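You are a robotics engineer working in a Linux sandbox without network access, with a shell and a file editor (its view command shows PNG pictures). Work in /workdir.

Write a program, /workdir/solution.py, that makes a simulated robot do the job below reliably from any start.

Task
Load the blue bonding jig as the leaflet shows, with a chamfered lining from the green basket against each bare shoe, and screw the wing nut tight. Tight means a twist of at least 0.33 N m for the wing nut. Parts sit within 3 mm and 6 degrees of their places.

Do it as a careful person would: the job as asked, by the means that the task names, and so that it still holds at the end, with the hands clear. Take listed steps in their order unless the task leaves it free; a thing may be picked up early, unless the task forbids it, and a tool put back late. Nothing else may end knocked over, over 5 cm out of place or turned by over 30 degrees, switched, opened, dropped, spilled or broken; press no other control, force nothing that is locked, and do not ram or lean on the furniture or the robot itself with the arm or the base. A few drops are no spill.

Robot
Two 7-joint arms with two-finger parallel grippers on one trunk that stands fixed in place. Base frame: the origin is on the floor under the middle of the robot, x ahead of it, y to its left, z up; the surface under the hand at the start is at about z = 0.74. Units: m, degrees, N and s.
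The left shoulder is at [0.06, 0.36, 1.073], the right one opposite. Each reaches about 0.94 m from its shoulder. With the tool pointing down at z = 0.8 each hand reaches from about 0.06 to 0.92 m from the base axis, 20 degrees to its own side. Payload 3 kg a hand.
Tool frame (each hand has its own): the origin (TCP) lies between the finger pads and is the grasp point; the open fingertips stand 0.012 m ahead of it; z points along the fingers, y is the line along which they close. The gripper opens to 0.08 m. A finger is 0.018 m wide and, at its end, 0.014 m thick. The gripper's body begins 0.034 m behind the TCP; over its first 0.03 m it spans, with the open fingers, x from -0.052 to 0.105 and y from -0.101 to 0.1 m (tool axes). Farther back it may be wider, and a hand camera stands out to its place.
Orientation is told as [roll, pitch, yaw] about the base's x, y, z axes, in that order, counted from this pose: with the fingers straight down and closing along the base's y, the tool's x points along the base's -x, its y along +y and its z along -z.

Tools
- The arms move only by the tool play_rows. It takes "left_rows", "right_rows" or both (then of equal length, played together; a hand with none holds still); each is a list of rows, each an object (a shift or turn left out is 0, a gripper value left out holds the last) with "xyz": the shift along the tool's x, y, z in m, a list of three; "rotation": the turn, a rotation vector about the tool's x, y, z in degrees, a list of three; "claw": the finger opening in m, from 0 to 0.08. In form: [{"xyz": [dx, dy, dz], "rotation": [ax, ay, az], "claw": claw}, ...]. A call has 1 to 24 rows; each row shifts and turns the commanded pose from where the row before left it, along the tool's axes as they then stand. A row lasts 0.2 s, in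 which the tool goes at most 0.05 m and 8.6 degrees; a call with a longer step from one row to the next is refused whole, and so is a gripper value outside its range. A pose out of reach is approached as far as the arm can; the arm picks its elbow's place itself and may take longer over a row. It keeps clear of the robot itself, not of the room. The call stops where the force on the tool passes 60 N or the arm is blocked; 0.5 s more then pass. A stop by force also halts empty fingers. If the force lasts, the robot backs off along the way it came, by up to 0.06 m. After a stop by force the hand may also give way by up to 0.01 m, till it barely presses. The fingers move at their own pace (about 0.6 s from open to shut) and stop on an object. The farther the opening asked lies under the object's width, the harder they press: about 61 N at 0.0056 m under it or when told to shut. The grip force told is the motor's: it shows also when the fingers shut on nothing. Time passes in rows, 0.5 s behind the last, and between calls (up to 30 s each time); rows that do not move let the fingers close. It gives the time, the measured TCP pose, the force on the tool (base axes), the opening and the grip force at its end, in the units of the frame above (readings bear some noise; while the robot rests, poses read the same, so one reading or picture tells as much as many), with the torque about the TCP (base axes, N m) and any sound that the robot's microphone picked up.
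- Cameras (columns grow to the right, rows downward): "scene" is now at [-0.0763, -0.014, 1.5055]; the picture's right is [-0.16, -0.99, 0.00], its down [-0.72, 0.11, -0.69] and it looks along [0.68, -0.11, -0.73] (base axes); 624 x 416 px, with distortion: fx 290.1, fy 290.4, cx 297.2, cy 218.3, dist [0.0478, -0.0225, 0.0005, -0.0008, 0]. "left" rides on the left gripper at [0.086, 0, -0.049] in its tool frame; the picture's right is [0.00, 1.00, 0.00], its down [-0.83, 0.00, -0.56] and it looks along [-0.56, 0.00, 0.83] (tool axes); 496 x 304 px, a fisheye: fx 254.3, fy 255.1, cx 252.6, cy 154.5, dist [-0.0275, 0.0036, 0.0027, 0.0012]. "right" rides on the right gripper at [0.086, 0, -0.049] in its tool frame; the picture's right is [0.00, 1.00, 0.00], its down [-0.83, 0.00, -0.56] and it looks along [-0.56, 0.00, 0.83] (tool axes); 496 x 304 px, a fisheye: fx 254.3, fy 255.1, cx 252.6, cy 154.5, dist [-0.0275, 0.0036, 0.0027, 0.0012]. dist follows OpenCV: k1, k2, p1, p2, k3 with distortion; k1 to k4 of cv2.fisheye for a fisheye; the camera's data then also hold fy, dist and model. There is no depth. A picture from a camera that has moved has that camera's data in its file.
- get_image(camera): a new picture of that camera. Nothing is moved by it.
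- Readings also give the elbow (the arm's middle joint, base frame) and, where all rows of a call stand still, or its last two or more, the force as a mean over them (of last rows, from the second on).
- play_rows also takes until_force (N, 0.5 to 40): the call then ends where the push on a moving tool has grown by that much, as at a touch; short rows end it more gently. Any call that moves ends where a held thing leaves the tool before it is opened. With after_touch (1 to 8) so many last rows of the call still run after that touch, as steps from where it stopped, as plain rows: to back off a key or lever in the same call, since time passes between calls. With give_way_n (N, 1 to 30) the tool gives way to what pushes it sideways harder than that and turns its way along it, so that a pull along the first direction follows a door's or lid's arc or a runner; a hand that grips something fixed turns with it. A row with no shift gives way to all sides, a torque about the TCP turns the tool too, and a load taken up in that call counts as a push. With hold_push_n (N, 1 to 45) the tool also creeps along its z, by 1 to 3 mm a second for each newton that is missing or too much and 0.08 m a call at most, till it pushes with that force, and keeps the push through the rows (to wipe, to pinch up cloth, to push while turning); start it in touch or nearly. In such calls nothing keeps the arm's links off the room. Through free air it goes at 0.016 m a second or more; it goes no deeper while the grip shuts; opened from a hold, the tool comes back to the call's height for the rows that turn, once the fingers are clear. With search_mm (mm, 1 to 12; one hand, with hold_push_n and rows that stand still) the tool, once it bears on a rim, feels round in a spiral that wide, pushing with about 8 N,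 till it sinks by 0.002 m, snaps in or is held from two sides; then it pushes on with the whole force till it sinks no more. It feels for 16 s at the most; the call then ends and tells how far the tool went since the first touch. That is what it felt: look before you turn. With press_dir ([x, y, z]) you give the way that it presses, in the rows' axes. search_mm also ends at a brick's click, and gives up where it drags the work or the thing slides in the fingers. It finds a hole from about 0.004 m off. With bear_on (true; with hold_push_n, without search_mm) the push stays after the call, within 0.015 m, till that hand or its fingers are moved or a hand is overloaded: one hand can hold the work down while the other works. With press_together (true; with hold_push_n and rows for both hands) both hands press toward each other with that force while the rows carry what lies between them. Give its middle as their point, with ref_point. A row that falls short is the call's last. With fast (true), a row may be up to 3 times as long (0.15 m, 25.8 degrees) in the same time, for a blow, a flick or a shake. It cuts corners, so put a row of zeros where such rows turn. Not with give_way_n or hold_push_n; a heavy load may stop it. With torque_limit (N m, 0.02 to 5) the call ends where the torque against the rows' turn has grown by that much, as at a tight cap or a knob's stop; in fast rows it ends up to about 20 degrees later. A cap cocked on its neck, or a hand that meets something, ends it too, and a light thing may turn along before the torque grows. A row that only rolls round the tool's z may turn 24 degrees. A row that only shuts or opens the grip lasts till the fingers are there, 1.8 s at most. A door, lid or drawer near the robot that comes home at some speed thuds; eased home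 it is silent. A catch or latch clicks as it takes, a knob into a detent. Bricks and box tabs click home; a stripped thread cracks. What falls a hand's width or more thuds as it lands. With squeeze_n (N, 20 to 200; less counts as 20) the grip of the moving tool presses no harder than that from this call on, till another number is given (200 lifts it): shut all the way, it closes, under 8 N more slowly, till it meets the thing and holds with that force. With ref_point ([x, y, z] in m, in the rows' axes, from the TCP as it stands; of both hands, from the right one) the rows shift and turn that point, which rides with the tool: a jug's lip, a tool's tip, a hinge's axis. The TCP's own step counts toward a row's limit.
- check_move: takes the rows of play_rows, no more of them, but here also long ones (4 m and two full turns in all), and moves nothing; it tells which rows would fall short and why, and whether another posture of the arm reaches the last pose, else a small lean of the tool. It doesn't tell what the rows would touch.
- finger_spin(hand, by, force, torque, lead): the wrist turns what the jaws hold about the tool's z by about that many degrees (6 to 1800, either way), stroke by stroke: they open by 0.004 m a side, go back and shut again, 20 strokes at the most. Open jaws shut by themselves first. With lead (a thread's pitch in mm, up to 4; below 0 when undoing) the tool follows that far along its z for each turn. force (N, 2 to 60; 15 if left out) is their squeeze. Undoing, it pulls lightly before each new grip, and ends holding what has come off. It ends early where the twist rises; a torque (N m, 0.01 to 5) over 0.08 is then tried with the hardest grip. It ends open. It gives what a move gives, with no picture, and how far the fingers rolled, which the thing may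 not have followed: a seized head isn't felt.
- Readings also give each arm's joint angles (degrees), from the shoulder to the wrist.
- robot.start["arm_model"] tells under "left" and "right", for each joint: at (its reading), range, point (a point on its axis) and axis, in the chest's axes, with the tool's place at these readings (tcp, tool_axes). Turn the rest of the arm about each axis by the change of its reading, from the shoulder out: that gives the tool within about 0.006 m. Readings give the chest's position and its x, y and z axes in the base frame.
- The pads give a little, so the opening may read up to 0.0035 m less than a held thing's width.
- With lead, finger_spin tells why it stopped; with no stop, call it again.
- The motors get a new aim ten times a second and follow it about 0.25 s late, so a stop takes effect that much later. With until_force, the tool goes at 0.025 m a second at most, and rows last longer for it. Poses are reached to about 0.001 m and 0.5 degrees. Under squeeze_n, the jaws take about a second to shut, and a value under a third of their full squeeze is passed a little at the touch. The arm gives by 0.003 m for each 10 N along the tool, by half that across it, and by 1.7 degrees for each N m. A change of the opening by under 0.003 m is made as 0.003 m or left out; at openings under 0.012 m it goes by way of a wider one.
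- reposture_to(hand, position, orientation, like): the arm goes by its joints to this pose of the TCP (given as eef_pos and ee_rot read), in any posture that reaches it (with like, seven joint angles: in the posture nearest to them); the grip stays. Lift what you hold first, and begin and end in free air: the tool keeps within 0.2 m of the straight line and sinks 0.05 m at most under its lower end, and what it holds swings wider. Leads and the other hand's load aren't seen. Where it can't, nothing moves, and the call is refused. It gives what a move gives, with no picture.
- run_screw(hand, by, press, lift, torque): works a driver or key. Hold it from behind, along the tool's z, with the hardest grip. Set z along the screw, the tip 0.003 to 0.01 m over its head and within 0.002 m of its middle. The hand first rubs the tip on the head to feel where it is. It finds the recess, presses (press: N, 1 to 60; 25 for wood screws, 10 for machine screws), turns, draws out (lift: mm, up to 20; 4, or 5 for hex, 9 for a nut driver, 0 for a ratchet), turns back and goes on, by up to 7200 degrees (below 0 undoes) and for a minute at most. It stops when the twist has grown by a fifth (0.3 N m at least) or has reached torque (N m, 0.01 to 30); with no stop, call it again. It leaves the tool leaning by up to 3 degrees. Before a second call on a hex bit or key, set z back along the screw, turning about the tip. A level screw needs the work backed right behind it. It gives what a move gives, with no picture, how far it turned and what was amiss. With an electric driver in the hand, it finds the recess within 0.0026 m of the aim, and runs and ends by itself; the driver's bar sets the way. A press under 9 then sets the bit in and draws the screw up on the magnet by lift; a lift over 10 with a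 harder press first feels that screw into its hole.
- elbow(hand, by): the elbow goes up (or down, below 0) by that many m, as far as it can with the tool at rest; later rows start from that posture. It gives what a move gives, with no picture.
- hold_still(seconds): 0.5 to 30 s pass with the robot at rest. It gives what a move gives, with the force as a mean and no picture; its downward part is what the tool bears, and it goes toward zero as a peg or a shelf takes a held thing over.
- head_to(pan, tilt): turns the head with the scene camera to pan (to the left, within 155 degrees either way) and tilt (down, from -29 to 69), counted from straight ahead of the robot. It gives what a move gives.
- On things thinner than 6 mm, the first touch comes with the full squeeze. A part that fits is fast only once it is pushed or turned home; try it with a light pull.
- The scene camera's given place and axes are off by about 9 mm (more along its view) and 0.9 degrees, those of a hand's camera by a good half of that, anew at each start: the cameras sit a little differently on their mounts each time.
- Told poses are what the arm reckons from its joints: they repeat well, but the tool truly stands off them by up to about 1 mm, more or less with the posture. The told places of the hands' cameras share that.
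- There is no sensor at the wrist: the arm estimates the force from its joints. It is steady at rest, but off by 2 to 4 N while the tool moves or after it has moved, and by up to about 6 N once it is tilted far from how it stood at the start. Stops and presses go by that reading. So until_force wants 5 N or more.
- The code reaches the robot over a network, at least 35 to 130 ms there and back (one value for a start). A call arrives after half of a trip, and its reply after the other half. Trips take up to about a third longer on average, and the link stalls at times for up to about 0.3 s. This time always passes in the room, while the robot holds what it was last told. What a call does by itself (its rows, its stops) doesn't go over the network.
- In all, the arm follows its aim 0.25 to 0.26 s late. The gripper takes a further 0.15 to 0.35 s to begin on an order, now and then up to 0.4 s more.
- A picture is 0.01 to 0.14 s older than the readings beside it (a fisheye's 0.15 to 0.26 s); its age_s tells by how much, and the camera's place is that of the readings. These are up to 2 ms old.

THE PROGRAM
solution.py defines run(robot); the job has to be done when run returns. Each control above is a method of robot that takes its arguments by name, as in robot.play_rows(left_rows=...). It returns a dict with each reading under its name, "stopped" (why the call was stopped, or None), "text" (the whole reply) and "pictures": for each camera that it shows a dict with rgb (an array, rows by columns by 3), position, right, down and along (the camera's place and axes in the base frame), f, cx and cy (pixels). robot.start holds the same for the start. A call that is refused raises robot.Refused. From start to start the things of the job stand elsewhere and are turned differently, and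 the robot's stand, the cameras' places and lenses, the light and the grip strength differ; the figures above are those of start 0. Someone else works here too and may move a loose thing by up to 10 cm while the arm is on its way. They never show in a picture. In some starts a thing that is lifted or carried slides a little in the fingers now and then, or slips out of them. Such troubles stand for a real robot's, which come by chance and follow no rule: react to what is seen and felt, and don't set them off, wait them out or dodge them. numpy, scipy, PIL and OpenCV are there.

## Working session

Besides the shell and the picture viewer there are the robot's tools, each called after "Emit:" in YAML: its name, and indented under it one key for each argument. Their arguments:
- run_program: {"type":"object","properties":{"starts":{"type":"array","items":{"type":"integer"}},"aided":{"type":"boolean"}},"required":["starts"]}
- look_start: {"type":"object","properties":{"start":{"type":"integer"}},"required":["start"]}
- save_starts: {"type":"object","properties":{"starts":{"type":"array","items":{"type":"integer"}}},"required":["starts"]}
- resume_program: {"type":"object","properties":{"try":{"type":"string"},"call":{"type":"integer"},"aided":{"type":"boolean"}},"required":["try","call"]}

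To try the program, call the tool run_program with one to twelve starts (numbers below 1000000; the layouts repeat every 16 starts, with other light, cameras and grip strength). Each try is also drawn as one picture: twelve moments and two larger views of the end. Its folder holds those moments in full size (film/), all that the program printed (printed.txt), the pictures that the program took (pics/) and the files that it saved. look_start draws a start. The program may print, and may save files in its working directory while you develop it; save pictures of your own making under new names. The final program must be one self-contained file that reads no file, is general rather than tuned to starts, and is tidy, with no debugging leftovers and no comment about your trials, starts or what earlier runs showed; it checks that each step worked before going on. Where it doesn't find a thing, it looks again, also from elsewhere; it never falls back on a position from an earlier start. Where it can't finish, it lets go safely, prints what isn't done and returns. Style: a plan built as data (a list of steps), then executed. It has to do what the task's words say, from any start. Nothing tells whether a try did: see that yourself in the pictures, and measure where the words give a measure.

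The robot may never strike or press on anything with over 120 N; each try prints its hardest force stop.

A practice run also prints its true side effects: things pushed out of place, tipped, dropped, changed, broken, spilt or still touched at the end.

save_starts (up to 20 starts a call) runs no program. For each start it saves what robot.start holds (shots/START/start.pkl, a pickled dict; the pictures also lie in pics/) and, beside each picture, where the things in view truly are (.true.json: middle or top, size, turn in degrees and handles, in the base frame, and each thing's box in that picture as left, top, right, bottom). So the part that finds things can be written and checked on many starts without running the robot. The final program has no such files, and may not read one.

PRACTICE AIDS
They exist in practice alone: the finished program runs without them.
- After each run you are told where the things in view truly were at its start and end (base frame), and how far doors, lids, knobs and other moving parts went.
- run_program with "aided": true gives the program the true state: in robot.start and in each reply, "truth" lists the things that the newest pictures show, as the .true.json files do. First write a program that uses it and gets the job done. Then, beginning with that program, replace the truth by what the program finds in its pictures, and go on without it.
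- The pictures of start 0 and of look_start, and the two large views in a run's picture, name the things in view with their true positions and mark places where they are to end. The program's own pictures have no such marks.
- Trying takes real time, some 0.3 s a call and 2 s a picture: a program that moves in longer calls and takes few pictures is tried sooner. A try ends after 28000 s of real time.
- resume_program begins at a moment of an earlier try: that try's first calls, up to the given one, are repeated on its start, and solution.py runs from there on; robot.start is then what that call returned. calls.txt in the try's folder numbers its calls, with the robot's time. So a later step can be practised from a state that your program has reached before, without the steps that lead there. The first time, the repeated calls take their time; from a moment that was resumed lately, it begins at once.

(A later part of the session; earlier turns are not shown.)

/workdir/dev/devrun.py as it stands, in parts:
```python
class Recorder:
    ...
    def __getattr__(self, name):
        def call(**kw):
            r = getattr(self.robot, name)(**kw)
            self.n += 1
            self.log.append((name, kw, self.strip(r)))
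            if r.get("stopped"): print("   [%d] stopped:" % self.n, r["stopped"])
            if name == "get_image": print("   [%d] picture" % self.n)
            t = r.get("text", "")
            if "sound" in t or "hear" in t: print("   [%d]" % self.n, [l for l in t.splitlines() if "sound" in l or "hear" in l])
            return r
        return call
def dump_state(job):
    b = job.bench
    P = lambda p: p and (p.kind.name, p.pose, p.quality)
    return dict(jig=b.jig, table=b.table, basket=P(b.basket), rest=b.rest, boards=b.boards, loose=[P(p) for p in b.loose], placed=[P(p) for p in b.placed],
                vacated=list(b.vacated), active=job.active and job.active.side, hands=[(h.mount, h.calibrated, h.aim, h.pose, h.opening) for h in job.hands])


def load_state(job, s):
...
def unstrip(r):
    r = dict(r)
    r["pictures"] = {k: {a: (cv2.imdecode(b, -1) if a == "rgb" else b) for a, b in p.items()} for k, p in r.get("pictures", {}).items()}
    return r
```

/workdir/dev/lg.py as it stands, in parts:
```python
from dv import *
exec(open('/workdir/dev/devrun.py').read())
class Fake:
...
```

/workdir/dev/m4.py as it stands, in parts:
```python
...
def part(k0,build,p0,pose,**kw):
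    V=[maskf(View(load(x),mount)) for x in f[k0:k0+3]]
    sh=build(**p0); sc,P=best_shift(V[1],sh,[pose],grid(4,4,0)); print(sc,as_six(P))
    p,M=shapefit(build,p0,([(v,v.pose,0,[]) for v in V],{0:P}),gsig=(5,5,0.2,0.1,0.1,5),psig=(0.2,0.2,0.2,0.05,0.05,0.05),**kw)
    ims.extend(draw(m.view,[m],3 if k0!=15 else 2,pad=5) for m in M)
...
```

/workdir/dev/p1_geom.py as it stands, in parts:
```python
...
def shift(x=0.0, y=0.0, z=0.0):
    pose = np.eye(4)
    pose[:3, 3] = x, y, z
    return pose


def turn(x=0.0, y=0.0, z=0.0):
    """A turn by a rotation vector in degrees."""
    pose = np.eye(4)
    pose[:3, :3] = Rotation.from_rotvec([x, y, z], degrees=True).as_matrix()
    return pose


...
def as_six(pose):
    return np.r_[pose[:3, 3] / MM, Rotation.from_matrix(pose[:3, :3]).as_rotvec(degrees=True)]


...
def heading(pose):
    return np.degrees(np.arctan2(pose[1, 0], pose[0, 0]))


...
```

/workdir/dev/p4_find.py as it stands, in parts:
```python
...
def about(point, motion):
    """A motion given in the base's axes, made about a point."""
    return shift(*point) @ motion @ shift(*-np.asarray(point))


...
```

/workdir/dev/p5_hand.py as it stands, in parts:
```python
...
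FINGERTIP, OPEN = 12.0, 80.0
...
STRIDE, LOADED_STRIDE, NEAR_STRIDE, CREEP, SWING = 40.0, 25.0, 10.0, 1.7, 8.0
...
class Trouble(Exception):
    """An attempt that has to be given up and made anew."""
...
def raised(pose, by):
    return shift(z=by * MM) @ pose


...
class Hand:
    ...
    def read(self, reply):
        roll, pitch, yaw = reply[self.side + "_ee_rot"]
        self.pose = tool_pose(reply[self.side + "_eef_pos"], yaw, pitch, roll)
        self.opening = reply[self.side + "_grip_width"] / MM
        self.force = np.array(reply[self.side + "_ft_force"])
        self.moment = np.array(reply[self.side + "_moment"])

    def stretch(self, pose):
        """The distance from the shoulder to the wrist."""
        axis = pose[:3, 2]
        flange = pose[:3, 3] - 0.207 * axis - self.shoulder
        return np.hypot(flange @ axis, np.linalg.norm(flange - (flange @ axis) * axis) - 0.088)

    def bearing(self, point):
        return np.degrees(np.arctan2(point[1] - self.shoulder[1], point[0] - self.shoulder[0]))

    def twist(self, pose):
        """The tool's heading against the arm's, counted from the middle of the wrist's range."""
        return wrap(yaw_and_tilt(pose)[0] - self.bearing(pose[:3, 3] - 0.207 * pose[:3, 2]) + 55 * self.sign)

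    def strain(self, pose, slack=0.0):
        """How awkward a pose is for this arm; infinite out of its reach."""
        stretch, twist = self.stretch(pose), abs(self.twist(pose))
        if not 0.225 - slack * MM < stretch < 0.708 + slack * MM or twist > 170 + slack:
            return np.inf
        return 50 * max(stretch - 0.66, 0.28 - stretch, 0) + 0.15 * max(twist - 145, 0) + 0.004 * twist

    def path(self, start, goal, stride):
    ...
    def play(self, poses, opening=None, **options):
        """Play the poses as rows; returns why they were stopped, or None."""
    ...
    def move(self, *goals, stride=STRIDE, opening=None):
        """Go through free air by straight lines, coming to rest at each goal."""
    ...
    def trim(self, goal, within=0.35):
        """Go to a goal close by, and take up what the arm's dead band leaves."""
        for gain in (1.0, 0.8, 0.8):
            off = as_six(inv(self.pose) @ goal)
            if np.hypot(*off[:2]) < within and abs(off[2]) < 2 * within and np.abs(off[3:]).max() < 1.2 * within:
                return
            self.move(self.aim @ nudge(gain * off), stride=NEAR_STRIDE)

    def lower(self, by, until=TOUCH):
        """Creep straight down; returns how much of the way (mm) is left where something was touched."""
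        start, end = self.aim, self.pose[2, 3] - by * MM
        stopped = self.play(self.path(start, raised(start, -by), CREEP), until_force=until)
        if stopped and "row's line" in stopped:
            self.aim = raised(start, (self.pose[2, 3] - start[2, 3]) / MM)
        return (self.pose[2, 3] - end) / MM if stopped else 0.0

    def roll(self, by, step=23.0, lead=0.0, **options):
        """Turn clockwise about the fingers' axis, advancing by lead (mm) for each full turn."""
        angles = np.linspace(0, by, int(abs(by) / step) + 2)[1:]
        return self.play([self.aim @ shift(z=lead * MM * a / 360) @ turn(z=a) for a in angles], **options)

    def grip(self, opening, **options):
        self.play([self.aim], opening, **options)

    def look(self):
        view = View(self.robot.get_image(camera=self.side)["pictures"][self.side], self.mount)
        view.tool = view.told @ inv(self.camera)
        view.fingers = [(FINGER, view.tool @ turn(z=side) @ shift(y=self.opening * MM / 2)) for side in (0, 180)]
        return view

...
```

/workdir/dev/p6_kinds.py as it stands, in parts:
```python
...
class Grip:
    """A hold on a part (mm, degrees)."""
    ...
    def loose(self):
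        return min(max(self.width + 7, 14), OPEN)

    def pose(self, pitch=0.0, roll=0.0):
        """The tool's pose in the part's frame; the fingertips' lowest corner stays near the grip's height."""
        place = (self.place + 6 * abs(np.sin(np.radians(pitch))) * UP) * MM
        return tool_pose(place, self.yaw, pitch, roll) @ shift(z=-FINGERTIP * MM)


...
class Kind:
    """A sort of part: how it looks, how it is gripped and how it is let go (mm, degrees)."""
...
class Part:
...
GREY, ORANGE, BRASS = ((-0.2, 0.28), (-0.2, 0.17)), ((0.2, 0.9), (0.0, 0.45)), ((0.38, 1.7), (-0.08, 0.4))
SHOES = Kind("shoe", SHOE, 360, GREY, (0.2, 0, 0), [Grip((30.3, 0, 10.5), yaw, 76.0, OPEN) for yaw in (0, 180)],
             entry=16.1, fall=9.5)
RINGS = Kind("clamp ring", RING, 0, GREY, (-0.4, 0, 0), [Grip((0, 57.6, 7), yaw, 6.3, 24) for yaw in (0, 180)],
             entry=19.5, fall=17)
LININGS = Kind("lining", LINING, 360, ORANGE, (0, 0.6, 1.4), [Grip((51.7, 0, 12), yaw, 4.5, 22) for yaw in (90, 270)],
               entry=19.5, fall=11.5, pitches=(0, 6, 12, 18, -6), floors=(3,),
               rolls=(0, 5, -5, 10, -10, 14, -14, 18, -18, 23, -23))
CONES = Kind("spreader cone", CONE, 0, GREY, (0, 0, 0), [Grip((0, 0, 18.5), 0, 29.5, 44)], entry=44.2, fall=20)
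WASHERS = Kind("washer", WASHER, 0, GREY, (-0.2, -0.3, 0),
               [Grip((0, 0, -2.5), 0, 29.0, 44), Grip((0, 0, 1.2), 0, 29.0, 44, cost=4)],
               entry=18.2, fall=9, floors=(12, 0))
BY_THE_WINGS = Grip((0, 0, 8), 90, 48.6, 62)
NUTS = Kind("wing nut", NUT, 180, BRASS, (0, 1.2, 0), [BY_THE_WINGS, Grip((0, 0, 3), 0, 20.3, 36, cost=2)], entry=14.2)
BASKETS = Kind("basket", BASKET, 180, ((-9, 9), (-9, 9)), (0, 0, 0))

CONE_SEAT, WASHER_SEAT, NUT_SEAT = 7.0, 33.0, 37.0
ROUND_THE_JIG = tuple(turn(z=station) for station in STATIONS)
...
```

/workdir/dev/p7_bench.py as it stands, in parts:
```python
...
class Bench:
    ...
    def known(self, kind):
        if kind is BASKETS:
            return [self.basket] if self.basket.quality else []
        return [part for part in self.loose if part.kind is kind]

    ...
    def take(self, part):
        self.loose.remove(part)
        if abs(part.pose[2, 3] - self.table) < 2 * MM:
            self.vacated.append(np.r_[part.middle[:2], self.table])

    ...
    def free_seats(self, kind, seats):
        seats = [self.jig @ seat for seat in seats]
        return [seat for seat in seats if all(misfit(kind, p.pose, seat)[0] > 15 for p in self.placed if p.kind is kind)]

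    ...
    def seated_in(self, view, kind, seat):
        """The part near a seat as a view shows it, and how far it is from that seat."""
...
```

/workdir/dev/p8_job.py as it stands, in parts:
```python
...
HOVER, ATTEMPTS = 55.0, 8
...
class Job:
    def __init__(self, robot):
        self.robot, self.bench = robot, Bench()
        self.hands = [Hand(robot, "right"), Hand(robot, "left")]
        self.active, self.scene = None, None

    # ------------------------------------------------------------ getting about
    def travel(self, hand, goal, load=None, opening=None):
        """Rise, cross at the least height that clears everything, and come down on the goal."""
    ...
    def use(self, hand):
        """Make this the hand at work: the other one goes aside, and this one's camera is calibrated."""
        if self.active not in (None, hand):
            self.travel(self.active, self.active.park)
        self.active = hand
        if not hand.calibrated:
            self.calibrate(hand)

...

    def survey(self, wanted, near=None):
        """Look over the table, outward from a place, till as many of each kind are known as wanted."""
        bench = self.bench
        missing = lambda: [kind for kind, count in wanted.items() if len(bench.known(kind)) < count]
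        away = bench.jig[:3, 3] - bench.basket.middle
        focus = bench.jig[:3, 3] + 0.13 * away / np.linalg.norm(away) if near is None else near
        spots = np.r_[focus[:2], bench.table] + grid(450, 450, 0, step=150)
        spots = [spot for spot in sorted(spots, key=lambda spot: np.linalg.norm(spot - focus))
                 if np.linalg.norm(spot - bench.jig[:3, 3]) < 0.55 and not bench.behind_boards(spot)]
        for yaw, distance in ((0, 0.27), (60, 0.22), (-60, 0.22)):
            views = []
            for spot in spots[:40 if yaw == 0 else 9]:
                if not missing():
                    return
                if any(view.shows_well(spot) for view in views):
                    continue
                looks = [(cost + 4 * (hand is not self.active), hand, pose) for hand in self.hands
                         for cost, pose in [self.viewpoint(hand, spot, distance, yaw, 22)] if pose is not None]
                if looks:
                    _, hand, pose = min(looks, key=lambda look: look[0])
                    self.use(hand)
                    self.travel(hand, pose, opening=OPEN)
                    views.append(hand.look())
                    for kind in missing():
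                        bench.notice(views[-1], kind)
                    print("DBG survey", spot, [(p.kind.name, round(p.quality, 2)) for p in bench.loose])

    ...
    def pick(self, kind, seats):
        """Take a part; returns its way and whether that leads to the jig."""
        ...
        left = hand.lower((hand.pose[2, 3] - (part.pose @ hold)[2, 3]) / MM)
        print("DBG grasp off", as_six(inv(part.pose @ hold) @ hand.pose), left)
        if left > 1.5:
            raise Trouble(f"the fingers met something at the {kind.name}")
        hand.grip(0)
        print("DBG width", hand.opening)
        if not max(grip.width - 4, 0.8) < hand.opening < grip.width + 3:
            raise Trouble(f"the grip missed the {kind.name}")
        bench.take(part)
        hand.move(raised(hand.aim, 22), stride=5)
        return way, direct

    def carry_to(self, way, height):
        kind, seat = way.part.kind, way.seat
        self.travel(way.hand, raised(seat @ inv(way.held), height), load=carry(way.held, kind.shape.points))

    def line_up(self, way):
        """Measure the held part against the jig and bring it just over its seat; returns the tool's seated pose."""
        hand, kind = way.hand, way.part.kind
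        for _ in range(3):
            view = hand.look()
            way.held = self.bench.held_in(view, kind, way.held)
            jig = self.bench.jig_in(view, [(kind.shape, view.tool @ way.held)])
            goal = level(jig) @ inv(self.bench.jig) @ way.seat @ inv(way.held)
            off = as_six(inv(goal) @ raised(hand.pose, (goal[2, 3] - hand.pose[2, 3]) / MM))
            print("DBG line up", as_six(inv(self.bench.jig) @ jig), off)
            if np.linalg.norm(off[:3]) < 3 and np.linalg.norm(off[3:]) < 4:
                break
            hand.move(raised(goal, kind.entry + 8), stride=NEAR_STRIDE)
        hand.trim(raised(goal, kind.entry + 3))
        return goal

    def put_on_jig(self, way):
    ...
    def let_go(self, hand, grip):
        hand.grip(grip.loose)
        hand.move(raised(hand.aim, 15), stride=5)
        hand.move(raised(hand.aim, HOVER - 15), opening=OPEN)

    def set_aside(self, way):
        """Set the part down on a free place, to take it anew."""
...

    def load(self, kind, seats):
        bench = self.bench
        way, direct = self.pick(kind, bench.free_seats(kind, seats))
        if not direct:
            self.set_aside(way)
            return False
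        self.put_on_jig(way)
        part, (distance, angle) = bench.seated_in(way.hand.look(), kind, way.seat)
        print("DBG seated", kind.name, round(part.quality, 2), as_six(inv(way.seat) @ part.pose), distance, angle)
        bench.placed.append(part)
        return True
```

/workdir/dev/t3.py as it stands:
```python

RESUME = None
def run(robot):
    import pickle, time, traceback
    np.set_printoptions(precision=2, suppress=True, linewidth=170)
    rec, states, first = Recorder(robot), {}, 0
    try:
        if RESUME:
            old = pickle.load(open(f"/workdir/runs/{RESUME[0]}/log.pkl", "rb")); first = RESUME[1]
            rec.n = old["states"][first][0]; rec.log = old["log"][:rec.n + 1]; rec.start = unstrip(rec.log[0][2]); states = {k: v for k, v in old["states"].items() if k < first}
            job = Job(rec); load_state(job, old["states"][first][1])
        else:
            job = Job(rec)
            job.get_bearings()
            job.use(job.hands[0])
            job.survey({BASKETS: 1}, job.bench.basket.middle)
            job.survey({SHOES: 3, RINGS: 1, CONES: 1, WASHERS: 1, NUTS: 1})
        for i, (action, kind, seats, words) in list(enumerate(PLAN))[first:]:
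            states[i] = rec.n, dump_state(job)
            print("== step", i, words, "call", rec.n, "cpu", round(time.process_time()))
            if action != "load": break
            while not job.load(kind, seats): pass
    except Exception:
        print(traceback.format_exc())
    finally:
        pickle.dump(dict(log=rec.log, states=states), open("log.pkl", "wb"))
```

```bash
cd /workdir/dev && python - <<'EOF'
s=open('p5_hand.py').read()
s=s.replace('''        stretch, twist = self.stretch(pose), abs(self.twist(pose))
        if not 0.225 - slack * MM < stretch < 0.708 + slack * MM or twist > 170 + slack:
            return np.inf
        return 50 * max(stretch - 0.66, 0.28 - stretch, 0) + 0.15 * max(twist - 145, 0) + 0.004 * twist
''','''        stretch, twist, across = self.stretch(pose), abs(self.twist(pose)), -self.sign * self.bearing(pose[:3, 3])
        if not 0.225 - slack * MM < stretch < 0.708 + slack * MM or twist > 170 + slack or across > 60 + slack / 2:
            return np.inf
        return (50 * max(stretch - 0.66, 0.28 - stretch, 0) + 0.15 * max(twist - 145, 0) + 0.004 * twist
                + 0.1 * max(across - 45, 0))
''')
open('p5_hand.py','w').write(s)

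s=open('p6_kinds.py').read()
s=s.replace('''BY_THE_WINGS = Grip((0, 0, 8), 90, 48.6, 62)
NUTS = Kind("wing nut", NUT, 180, BRASS, (0, 1.2, 0), [BY_THE_WINGS, Grip((0, 0, 3), 0, 20.3, 36, cost=2)], entry=14.2)
''','''BY_THE_HUB, BY_THE_WINGS = Grip((0, 0, 3), 0, 20.3, 36), Grip((0, 0, 8), 90, 48.6, 62, cost=1)
NUTS = Kind("wing nut", NUT, 180, BRASS, (0, 1.2, 0), [BY_THE_HUB, BY_THE_WINGS], entry=14.2)
''')
a=s.index('CONE_SEAT, WASHER_SEAT')
s=s[:a]+'''CONE_SEAT, WASHER_SEAT, NUT_SEAT, THREAD_LENGTH, PITCH = 7.0, 33.3, 37.0, 10.0, 1.5
TIGHT = 0.8
ROUND_THE_JIG = [turn(z=station) for station in STATIONS]
ON_THE_WASHER = [shift(z=NUT_SEAT * MM) @ turn(z=angle) for angle in range(0, 180, 15)]

PLAN = [
    ("find the jig", "get_bearings"),
    ("find the parts", "take_stock"),
    ("put the first shoe on its pins", "load", SHOES, ROUND_THE_JIG),
    ("put the second shoe on its pins", "load", SHOES, ROUND_THE_JIG),
    ("put the third shoe on its pins", "load", SHOES, ROUND_THE_JIG),
    ("lay the clamp ring round the shoes", "load", RINGS, [shift()]),
    ("stand the first lining between a shoe and the ring", "load", LININGS, ROUND_THE_JIG),
    ("stand the second lining between a shoe and the ring", "load", LININGS, ROUND_THE_JIG),
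    ("stand the third lining between a shoe and the ring", "load", LININGS, ROUND_THE_JIG),
    ("put the spreader cone on the stud", "load", CONES, [shift(z=CONE_SEAT * MM)]),
    ("put the washer on the cone", "load", WASHERS, [shift(z=WASHER_SEAT * MM)]),
    ("start the wing nut on its thread", "start_thread", NUTS, ON_THE_WASHER),
    ("screw the wing nut tight", "tighten"),
]
'''
open('p6_kinds.py','w').write(s)

s=open('p8_job.py').read()
s=s.replace("        self.active, self.scene = None, None\n","        self.active, self.scene, self.carried = None, None, None\n")
s=s.replace('''    def survey(self, wanted, near=None):''','''    def take_stock(self):
        self.use(self.hands[0])
        self.survey({BASKETS: 1}, self.bench.basket.middle)
        self.survey({SHOES: 3, RINGS: 1, CONES: 1, WASHERS: 1, NUTS: 1})

    def survey(self, wanted, near=None):''')
s=s.replace('''        bench.take(part)
        hand.move(''','''        bench.take(part)
        self.carried = way
        hand.move(''')
s=s.replace('''        hand.grip(grip.loose)
''','''        hand.grip(grip.loose)
        self.carried = None
''')
a=s.index('    def load(self, kind, seats):')
s=s[:a]+'''    def fetch(self, kind, seats):
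        """Take a part with a grip that brings it to a free seat; on the way it may be set down and taken anew."""
        for _ in range(3):
            way, direct = self.pick(kind, self.bench.free_seats(kind, seats))
            if direct:
                self.carry_to(way, kind.entry + 10)
                return way
            self.set_aside(way)
        raise Trouble(f"no grip brings the {kind.name} to its seat")

    def confirm(self, hand, kind, seat):
        """Check that a part sits on its seat; one that does not counts as loose again."""
        part, (distance, angle) = self.bench.seated_in(hand.look(), kind, seat)
        print("DBG seated", kind.name, round(part.quality, 2), as_six(inv(seat) @ part.pose), distance, angle)
        if part.quality > 0.45 and distance < 3.5 and angle < 5:
            self.bench.placed.append(Part(kind, seat, part.quality))
            return
        if part.quality > 0.45:
            self.bench.loose.append(part)
        raise Trouble(f"the {kind.name} is not on its seat")

    def load(self, kind, seats):
        way = self.fetch(kind, seats)
        self.put_on_jig(way)
        self.confirm(way.hand, kind, way.seat)

    # ------------------------------------------------------------ the wing nut

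    def start_thread(self, kind, seats):
        """Set the nut on the stud and give it its first turn under a light push."""
        way = self.fetch(kind, seats)
        hand = way.hand
        for _ in range(4):
            goal = self.line_up(way)
            above = lambda: (hand.pose[2, 3] - goal[2, 3]) / MM
            hand.lower(above() - THREAD_LENGTH + 3)
            print("DBG nut touch", above())
            if above() < THREAD_LENGTH + 2.2:
                break
            hand.move(raised(goal, kind.entry + 8), stride=5)
        else:
            raise Trouble("the wing nut does not go onto the stud")
        stud, start, stroke = (hand.pose @ way.held)[:3, 3], raised(hand.aim, -1.5), hand.twist(hand.aim) + 90
        stopped = hand.play([about(stud, turn(z=-angle)) @ raised(start, -PITCH * angle / 360)
                             for angle in np.linspace(0, stroke, int(stroke / SWING) + 2)], torque_limit=TIGHT / 2)
        print("DBG nut started", above(), stopped, hand.force, hand.moment)
        nut = shift(*way.seat[:3, 3]) @ shift(z=above() * MM) @ turn(z=heading(hand.pose @ way.held))
        self.let_go(hand, way.grip)
        self.confirm(hand, kind, nut)

    def tighten(self):
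        """Turn the nut by its hub, half a turn a stroke, till the twist has risen twice at the seat."""
        hand, bench, nut = self.active, self.bench, self.bench.placed[-1]
        seat, wide = bench.jig @ shift(z=NUT_SEAT * MM), BY_THE_WINGS.opening
        tools = [nut.pose @ turn(z=angle) @ BY_THE_HUB.pose() for angle in (0, 180)]
        tool = min(tools, key=lambda pose: abs(hand.twist(pose) - 40))
        self.travel(hand, raised(tool, 24), opening=wide)
        if hand.lower((hand.pose[2, 3] - tool[2, 3]) / MM) > 2:
            raise Trouble("the fingers met something at the wing nut")
        hand.trim(tool)
        height, stops = (nut.pose[2, 3] - seat[2, 3]) / MM, 0
        while stops < 2:
            if height < -4.5:
                raise Trouble("the wing nut does not come tight")
            hand.grip(0)
            if abs(hand.opening - BY_THE_HUB.width) > 3:
                raise Trouble("the grip missed the wing nut")
            before = hand.twist(hand.pose)
            stopped = hand.roll(60 if stops else before + 90, 2.6 if stops else 23 if height > 4 else SWING,
                                PITCH * (height > 0), torque_limit=TIGHT)
            stroke = before - hand.twist(hand.pose)
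            print("DBG stroke", round(height, 1), round(stroke), hand.force, hand.moment, round(hand.opening, 1))
            if stopped and "torque" not in stopped:
                raise Trouble(f"the turn was held up: {stopped}")
            height, stops = height - PITCH * stroke / 360, stops + 1 if stopped else 0
            nut.pose = about(seat[:3, 3], turn(z=-stroke)) @ raised(nut.pose, -PITCH * stroke / 360)
            if stops < 2 and hand.twist(hand.pose) < -45:
                hand.grip(wide)
                hand.roll(-180)
        self.let_go(hand, BY_THE_WINGS)
        part, (distance, angle) = bench.seated_in(hand.look(), NUTS, shift(*seat[:3, 3]) @ turn(z=heading(nut.pose)))
        print("DBG tight", round(part.quality, 2), as_six(inv(seat) @ part.pose), distance, angle)

    # ------------------------------------------------------------ carrying out the plan

    def recover(self):
        """After a trouble: set down what the hand still holds, and bring the hand into free air."""
        hand, way = self.active, self.carried
        if hand is None:
            return
        self.carried = None
        if way and abs(hand.opening - way.grip.width) < 4 and hand.opening > 1:
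            way.seat = way.part.pose
            hand.move(raised(hand.aim, 25), stride=5)
            self.set_aside(way)
            return
        hand.grip(min(hand.opening + 8, OPEN))
        hand.move(raised(hand.aim, max(self.bench.table + 0.11 - hand.aim[2, 3], 0.005) / MM), stride=NEAR_STRIDE)
        if way:
            self.survey({way.part.kind: len(self.bench.known(way.part.kind)) + 1}, hand.pose[:3, 3])

    def carry_out(self, action, *arguments):
        """Do one step of the plan, with new attempts after troubles; returns whether it is done."""
        troubled = False
        for _ in range(ATTEMPTS):
            try:
                if troubled:
                    self.recover()
                getattr(self, action)(*arguments)
                return True
            except (Trouble, self.robot.Refused) as trouble:
                print(f"Trouble: {trouble}.")
                troubled = True
        return False

    def withdraw(self):
        """Let go of everything and put the arm aside."""
        for _ in range(3):
            try:
                self.recover()
                if self.active:
                    self.travel(self.active, self.active.park, opening=OPEN)
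                return
            except (Trouble, self.robot.Refused) as trouble:
                print(f"Trouble: {trouble}.")
'''
s=s.replace('''        hand, kind = way.hand, way.part.kind
        self.carry_to(way, kind.entry + 10)
        for _ in range(4):''','''        hand, kind = way.hand, way.part.kind
        for _ in range(4):''')
open('p8_job.py','w').write(s)
open('t3.py','w').write('''

RESUME = None
def run(robot):
    import pickle, time, traceback
    np.set_printoptions(precision=2, suppress=True, linewidth=170, legacy="1.25")
    rec, states, first = Recorder(robot), {}, 0
    try:
        if RESUME:
            old = pickle.load(open(f"/workdir/runs/{RESUME[0]}/log.pkl", "rb")); first = RESUME[1]
            rec.n = old["states"][first][0]; rec.log = old["log"][:rec.n + 1]; rec.start = unstrip(rec.log[0][2]); states = {k: v for k, v in old["states"].items() if k < first}
        job = Job(rec)
        if RESUME: load_state(job, old["states"][first][1])
        result = "ALL DONE"
        for i, (words, *step) in list(enumerate(PLAN))[first:]:
            states[i] = rec.n, dump_state(job)
            print("== step", i, words, "call", rec.n, "cpu", round(time.process_time()))
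            if not job.carry_out(*step):
                result = "NOT DONE " + words; break
        states[99] = rec.n, dump_state(job)
        job.withdraw()
    except Exception:
        print(traceback.format_exc()); result = "CRASH " + traceback.format_exc()[-300:]
    finally:
        pickle.dump(dict(log=rec.log, states=states), open("log.pkl", "wb"))
    print(result)
''')
s=open('devrun.py').read()
s='''

import builtins
_LOG = []
def print(*a):
    line = " ".join(map(str, a)); _LOG.append(line)
    open("dbg.txt", "a").write(line + "\\n")
    if not line.startswith(("DBG", "==", "   [")): builtins.print(line[:400])
'''+s
s=s.replace('''            t = r.get("text", "")
            if "sound" in t or "hear" in t: print("   [%d]" % self.n, [l for l in t.splitlines() if "sound" in l or "hear" in l])
''','''            odd = [l for l in r.get("text", "").splitlines() if not l.startswith(("left_", "right_", "chest", "head", "time", "taken", "left joints", "right joints", "stopped"))]
            if odd: print("   [%d]" % self.n, odd)
''').replace('''            if name == "get_image": print("   [%d] picture" % self.n)''','''            if name == "get_image": print("   [%d] picture" % self.n)''')
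open('devrun.py','w').write(s)
s=open('lg.py').read()
s=s.replace("exec(open('/workdir/dev/devrun.py').read())","exec(open('/workdir/dev/devrun.py').read()); del print")
open('lg.py','w').write(s)
EOF
cd .. && ./build.sh t3
```

```text
(no output)
```

Emit:
run_program:
  starts: [16,18,21,25]

```text
start 16: the program ran to its end; ended at 517 s after 302 calls; force stops 0; side effects: none; picture: runs/019_start16/film.png
truly, at the start (base frame, m): clamp ring middle [0.894, -0.171, 0.747], turned -131.0 degrees; spreader cone middle [0.707, 0.011, 0.754], turned -71.0 degrees; chamfered lining middle [0.475, 0.066, 0.753], turned 30.0 degrees; bare clutch shoe middle [0.585, -0.261, 0.75], turned 168.0 degrees; chamfered lining middle [0.514, 0.106, 0.753], turned 37.0 degrees; bare clutch shoe middle [0.657, -0.308, 0.75], turned -68.0 degrees; chamfered lining middle [0.565, 0.13, 0.753], turned 44.0 degrees; bare clutch shoe middle [0.756, -0.259, 0.75], turned -137.0 degrees; thick washer middle [0.52, -0.146, 0.754], turned 112.0 degrees; wing nut middle [0.769, -0.09, 0.751], turned 95.0 degrees; green basket middle [0.518, 0.103, 0.778], turned 36.0 degrees; washer rest middle [0.52, -0.146, 0.746], turned -68.0 degrees
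truly, at the end (base frame, m): clamp ring middle [0.653, -0.084, 0.761], turned -164.0 degrees; spreader cone middle [0.653, -0.083, 0.774], turned -88.0 degrees; chamfered lining middle [0.616, -0.114, 0.764], turned -139.0 degrees; bare clutch shoe middle [0.646, -0.051, 0.764], turned 103.0 degrees; chamfered lining middle [0.697, -0.098, 0.764], turned -18.0 degrees; bare clutch shoe middle [0.684, -0.093, 0.764], turned -18.0 degrees; chamfered lining middle [0.643, -0.037, 0.764], turned 102.0 degrees; bare clutch shoe middle [0.629, -0.106, 0.764], turned -138.0 degrees; thick washer middle [0.652, -0.084, 0.789], turned 109.0 degrees; wing nut middle [0.652, -0.083, 0.802], turned -84.0 degrees; door middle [0.444, 0.93, 0.999], turned to 0.0 degrees (shut 0.0, open 100.0); door lever middle [0.638, 0.716, 1.021], turned to -0.0 degrees (shut 0.0, open 40.0)
truly, parts that move: door turns from 0 (shut) to 100 (open) degrees: 0 at the start, 0 to 0 on the way, 0 at the end; door lever turns from 0 (shut) to 40 (open) degrees: -0 at the start, -0 to -0 on the way, -0 at the end; brown mailer left inner wall turns from 90 (shut) to 0 (open) degrees: 0 at the start, 0 to 0 on the way, 0 at the end; brown mailer left wall top turns from 90 (shut) to 0 (open) degrees: 0 at the start, 0 to 0 on the way, 0 at the end; brown mailer left outer wall turns from 90 (shut) to 0 (open) degrees: 0 at the start, 0 to 0 on the way, 0 at the end; brown mailer left back ear turns from 90 (shut) to 0 (open) degrees: 0 at the start, 0 to 0 on the way, 0 at the end
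Trouble: no hand can bring the washer to its seat.
ALL DONE

start 18: the program ran to its end; ended at 138 s after 83 calls; force stops 0; side effects: none; picture: runs/019_start18/film.png
truly, at the start (base frame, m): clamp ring middle [0.646, -0.173, 0.745], turned 104.0 degrees; spreader cone middle [0.644, 0.066, 0.751], turned -162.0 degrees; chamfered lining middle [0.406, 0.206, 0.751], turned 2.0 degrees; bare clutch shoe middle [0.527, -0.061, 0.748], turned 97.0 degrees; chamfered lining middle [0.459, 0.224, 0.751], turned 9.0 degrees; bare clutch shoe middle [0.393, -0.075, 0.748], turned -7.0 degrees; chamfered lining middle [0.515, 0.221, 0.751], turned 16.0 degrees; bare clutch shoe middle [0.524, -0.235, 0.748], turned -74.0 degrees; thick washer middle [0.363, 0.049, 0.752], turned 83.0 degrees; wing nut middle [0.697, -0.052, 0.749], turned -56.0 degrees; green basket middle [0.462, 0.219, 0.776], turned 8.0 degrees; red-taped bundle middle [0.545, -0.304, 0.748], turned -96.0 degrees; washer rest middle [0.363, 0.049, 0.744], turned -97.0 degrees; blue-taped bundle middle [0.67, -0.348, 0.748], turned -94.0 degrees; leaflet middle [0.84, 0.146, 0.871], turned -91.0 degrees; brown mailer left inner wall middle [0.514, -0.412, 0.739], turned to 0.0 degrees (shut 90.0, open 0.0)
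truly, at the end (base frame, m): clamp ring middle [0.646, -0.173, 0.745], turned 104.0 degrees; spreader cone middle [0.644, 0.066, 0.751], turned -162.0 degrees; chamfered lining middle [0.406, 0.206, 0.751], turned 2.0 degrees; bare clutch shoe middle [0.535, 0.074, 0.762], turned 66.0 degrees; chamfered lining middle [0.459, 0.224, 0.751], turned 9.0 degrees; bare clutch shoe middle [0.393, -0.075, 0.748], turned -7.0 degrees; chamfered lining middle [0.515, 0.221, 0.751], turned 16.0 degrees; bare clutch shoe middle [0.541, 0.017, 0.762], turned -54.0 degrees; thick washer middle [0.363, 0.049, 0.752], turned 83.0 degrees; wing nut middle [0.697, -0.052, 0.749], turned -56.0 degrees; brown mailer front wall middle [0.445, -0.607, 0.739], turned to 0.0 degrees (shut 90.0, open 0.0); brown mailer right front ear middle [0.458, -0.725, 0.739], turned to -0.0 degrees (shut 90.0, open 0.0); brown mailer left front ear middle [0.435, -0.488, 0.739], turned to -0.0 degrees (shut 90.0, open 0.0); brown mailer middle [0.532, -0.598, 0.739], turned -84.0 degrees; brown mailer right outer wall middle [0.544, -0.723, 0.739], turned to 0.0 degrees (shut 90.0, open 0.0); brown mailer right wall top middle [0.547, -0.754, 0.739], turned to 0.0 degrees (shut 90.0, open 0.0)
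truly, parts that move: brown mailer left inner wall turns from 90 (shut) to 0 (open) degrees: 0 at the start, 0 to 0 on the way, 0 at the end; brown mailer front wall turns from 90 (shut) to 0 (open) degrees: 0 at the start, 0 to 0 on the way, 0 at the end; brown mailer right front ear turns from 90 (shut) to 0 (open) degrees: -0 at the start, -0 to -0 on the way, -0 at the end; brown mailer left front ear turns from 90 (shut) to 0 (open) degrees: -0 at the start, -0 to -0 on the way, -0 at the end; brown mailer right outer wall turns from 90 (shut) to 0 (open) degrees: 0 at the start, 0 to 0 on the way, 0 at the end; brown mailer right wall top turns from 90 (shut) to 0 (open) degrees: 0 at the start, 0 to 0 on the way, 0 at the end; brown mailer left wall top turns from 90 (shut) to 0 (open) degrees: 0 at the start, 0 to 0 on the way, 0 at the end; brown mailer left outer wall turns from 90 (shut) to 0 (open) degrees: 0 at the start, 0 to 0 on the way, 0 at the end
Trouble: no hand can bring the shoe to its seat.
Trouble: no hand can bring the shoe to its seat.
Trouble: no hand can bring the shoe to its seat.
Trouble: no hand can bring the shoe to its seat.
Trouble: no hand can bring the shoe to its seat.
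Trouble: no hand can bring the shoe to its seat.
Trouble: no hand can bring the shoe to its seat.
Trouble: no hand can bring the shoe to its seat.
NOT DONE put the third shoe on its pins

start 21: the program ran to its end; ended at 176 s after 100 calls; force stops 0; side effects: none; picture: runs/019_start21/film.png
truly, at the start (base frame, m): clamp ring middle [0.711, -0.201, 0.752], turned 86.0 degrees; spreader cone middle [0.575, -0.163, 0.758], turned -96.0 degrees; chamfered lining middle [0.506, 0.184, 0.758], turned -4.0 degrees; bare clutch shoe middle [0.45, -0.087, 0.755], turned 121.0 degrees; chamfered lining middle [0.561, 0.196, 0.758], turned 3.0 degrees; bare clutch shoe middle [0.45, -0.169, 0.755], turned -60.0 degrees; chamfered lining middle [0.616, 0.187, 0.758], turned 10.0 degrees; bare clutch shoe middle [0.476, -0.27, 0.755], turned 147.0 degrees; thick washer middle [0.422, -0.005, 0.759], turned 111.0 degrees; wing nut middle [0.667, 0.021, 0.756], turned -47.0 degrees; green basket middle [0.563, 0.191, 0.783], turned 2.0 degrees; red-taped bundle middle [0.601, -0.333, 0.755], turned 85.0 degrees; washer rest middle [0.422, -0.005, 0.751], turned -69.0 degrees; blue-taped bundle middle [0.727, -0.371, 0.755], turned -93.0 degrees
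truly, at the end (base frame, m): clamp ring middle [0.711, -0.201, 0.752], turned 86.0 degrees; spreader cone middle [0.575, -0.163, 0.758], turned -96.0 degrees; chamfered lining middle [0.506, 0.184, 0.758], turned -4.0 degrees; bare clutch shoe middle [0.586, 0.048, 0.769], turned 67.0 degrees; chamfered lining middle [0.561, 0.196, 0.758], turned 3.0 degrees; bare clutch shoe middle [0.592, -0.008, 0.769], turned -53.0 degrees; chamfered lining middle [0.616, 0.187, 0.758], turned 10.0 degrees; bare clutch shoe middle [0.476, -0.27, 0.755], turned 147.0 degrees; thick washer middle [0.422, -0.005, 0.759], turned 111.0 degrees; wing nut middle [0.667, 0.021, 0.756], turned -47.0 degrees; brown mailer front wall middle [0.505, -0.633, 0.746], turned to 0.0 degrees (shut 90.0, open 0.0); brown mailer right front ear middle [0.519, -0.751, 0.746], turned to -0.0 degrees (shut 90.0, open 0.0); brown mailer left front ear middle [0.493, -0.514, 0.746], turned to -0.0 degrees (shut 90.0, open 0.0); brown mailer middle [0.591, -0.623, 0.746], turned -84.0 degrees
truly, parts that move: brown mailer front wall turns from 90 (shut) to 0 (open) degrees: 0 at the start, 0 to 0 on the way, 0 at the end; brown mailer right front ear turns from 90 (shut) to 0 (open) degrees: -0 at the start, -0 to -0 on the way, -0 at the end; brown mailer left front ear turns from 90 (shut) to 0 (open) degrees: -0 at the start, -0 to -0 on the way, -0 at the end; brown mailer left inner wall turns from 90 (shut) to 0 (open) degrees: 0 at the start, 0 to 0 on the way, 0 at the end; brown mailer left wall top turns from 90 (shut) to 0 (open) degrees: 0 at the start, 0 to 0 on the way, 0 at the end
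Trouble: the right arm was held up: stopped in row 6 (right hand): the held thing left the tool; the commanded pose is now the measured one.
Trouble: no hand can bring the shoe to its seat.
Trouble: no hand can bring the shoe to its seat.
Trouble: no hand can bring the shoe to its seat.
Trouble: no hand can bring the shoe to its seat.
Trouble: no hand can bring the shoe to its seat.
Trouble: no hand can bring the shoe to its seat.
Trouble: no hand can bring the shoe to its seat.
Trouble: no hand can bring the shoe to its seat.
NOT DONE put the third shoe on its pins

start 25: the program ran to its end; ended at 146 s after 87 calls; force stops 0; side effects: none; picture: runs/019_start25/film.png
truly, at the start (base frame, m): clamp ring middle [0.625, -0.583, 0.745], turned 74.0 degrees; spreader cone middle [0.666, -0.337, 0.751], turned -5.0 degrees; chamfered lining middle [0.487, -0.189, 0.751], turned 0.0 degrees; bare clutch shoe middle [0.377, -0.491, 0.748], turned 173.0 degrees; chamfered lining middle [0.541, -0.173, 0.751], turned 7.0 degrees; bare clutch shoe middle [0.474, -0.529, 0.748], turned -84.0 degrees; chamfered lining middle [0.596, -0.177, 0.751], turned 14.0 degrees; bare clutch shoe middle [0.447, -0.622, 0.748], turned -43.0 degrees; thick washer middle [0.41, -0.39, 0.752], turned 112.0 degrees; wing nut middle [0.662, -0.467, 0.749], turned -176.0 degrees; green basket middle [0.543, -0.178, 0.776], turned 6.0 degrees; washer rest middle [0.41, -0.39, 0.744], turned -68.0 degrees; red-taped bundle middle [0.548, -0.737, 0.748], turned -97.0 degrees
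truly, at the end (base frame, m): clamp ring middle [0.625, -0.583, 0.745], turned 74.0 degrees; spreader cone middle [0.666, -0.337, 0.751], turned -5.0 degrees; chamfered lining middle [0.487, -0.189, 0.751], turned 0.0 degrees; bare clutch shoe middle [0.377, -0.491, 0.748], turned 173.0 degrees; chamfered lining middle [0.541, -0.173, 0.751], turned 7.0 degrees; bare clutch shoe middle [0.548, -0.416, 0.762], turned -55.0 degrees; chamfered lining middle [0.596, -0.177, 0.751], turned 14.0 degrees; bare clutch shoe middle [0.543, -0.36, 0.762], turned 65.0 degrees; thick washer middle [0.41, -0.39, 0.752], turned 112.0 degrees; wing nut middle [0.662, -0.467, 0.749], turned -176.0 degrees; red-taped bundle middle [0.548, -0.737, 0.748], turned -97.0 degrees; brown mailer left inner wall middle [0.515, -0.844, 0.739], turned to 0.0 degrees (shut 90.0, open 0.0); washer rest middle [0.41, -0.39, 0.744], turned -68.0 degrees; brown mailer left front ear middle [0.435, -0.919, 0.739], turned to -0.0 degrees (shut 90.0, open 0.0)
truly, parts that move: brown mailer left inner wall turns from 90 (shut) to 0 (open) degrees: 0 at the start, 0 to 0 on the way, 0 at the end; brown mailer left front ear turns from 90 (shut) to 0 (open) degrees: -0 at the start, -0 to -0 on the way, -0 at the end; brown mailer left wall top turns from 90 (shut) to 0 (open) degrees: 0 at the start, 0 to 0 on the way, 0 at the end; brown mailer left outer wall turns from 90 (shut) to 0 (open) degrees: 0 at the start, 0 to 0 on the way, 0 at the end
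Trouble: no hand can bring the shoe to its seat.
Trouble: no hand can bring the shoe to its seat.
Trouble: no hand can bring the shoe to its seat.
Trouble: no hand can bring the shoe to its seat.
Trouble: no hand can bring the shoe to its seat.
Trouble: no hand can bring the shoe to its seat.
Trouble: no hand can bring the shoe to its seat.
Trouble: no hand can bring the shoe to its seat.
NOT DONE put the third shoe on its pins
```

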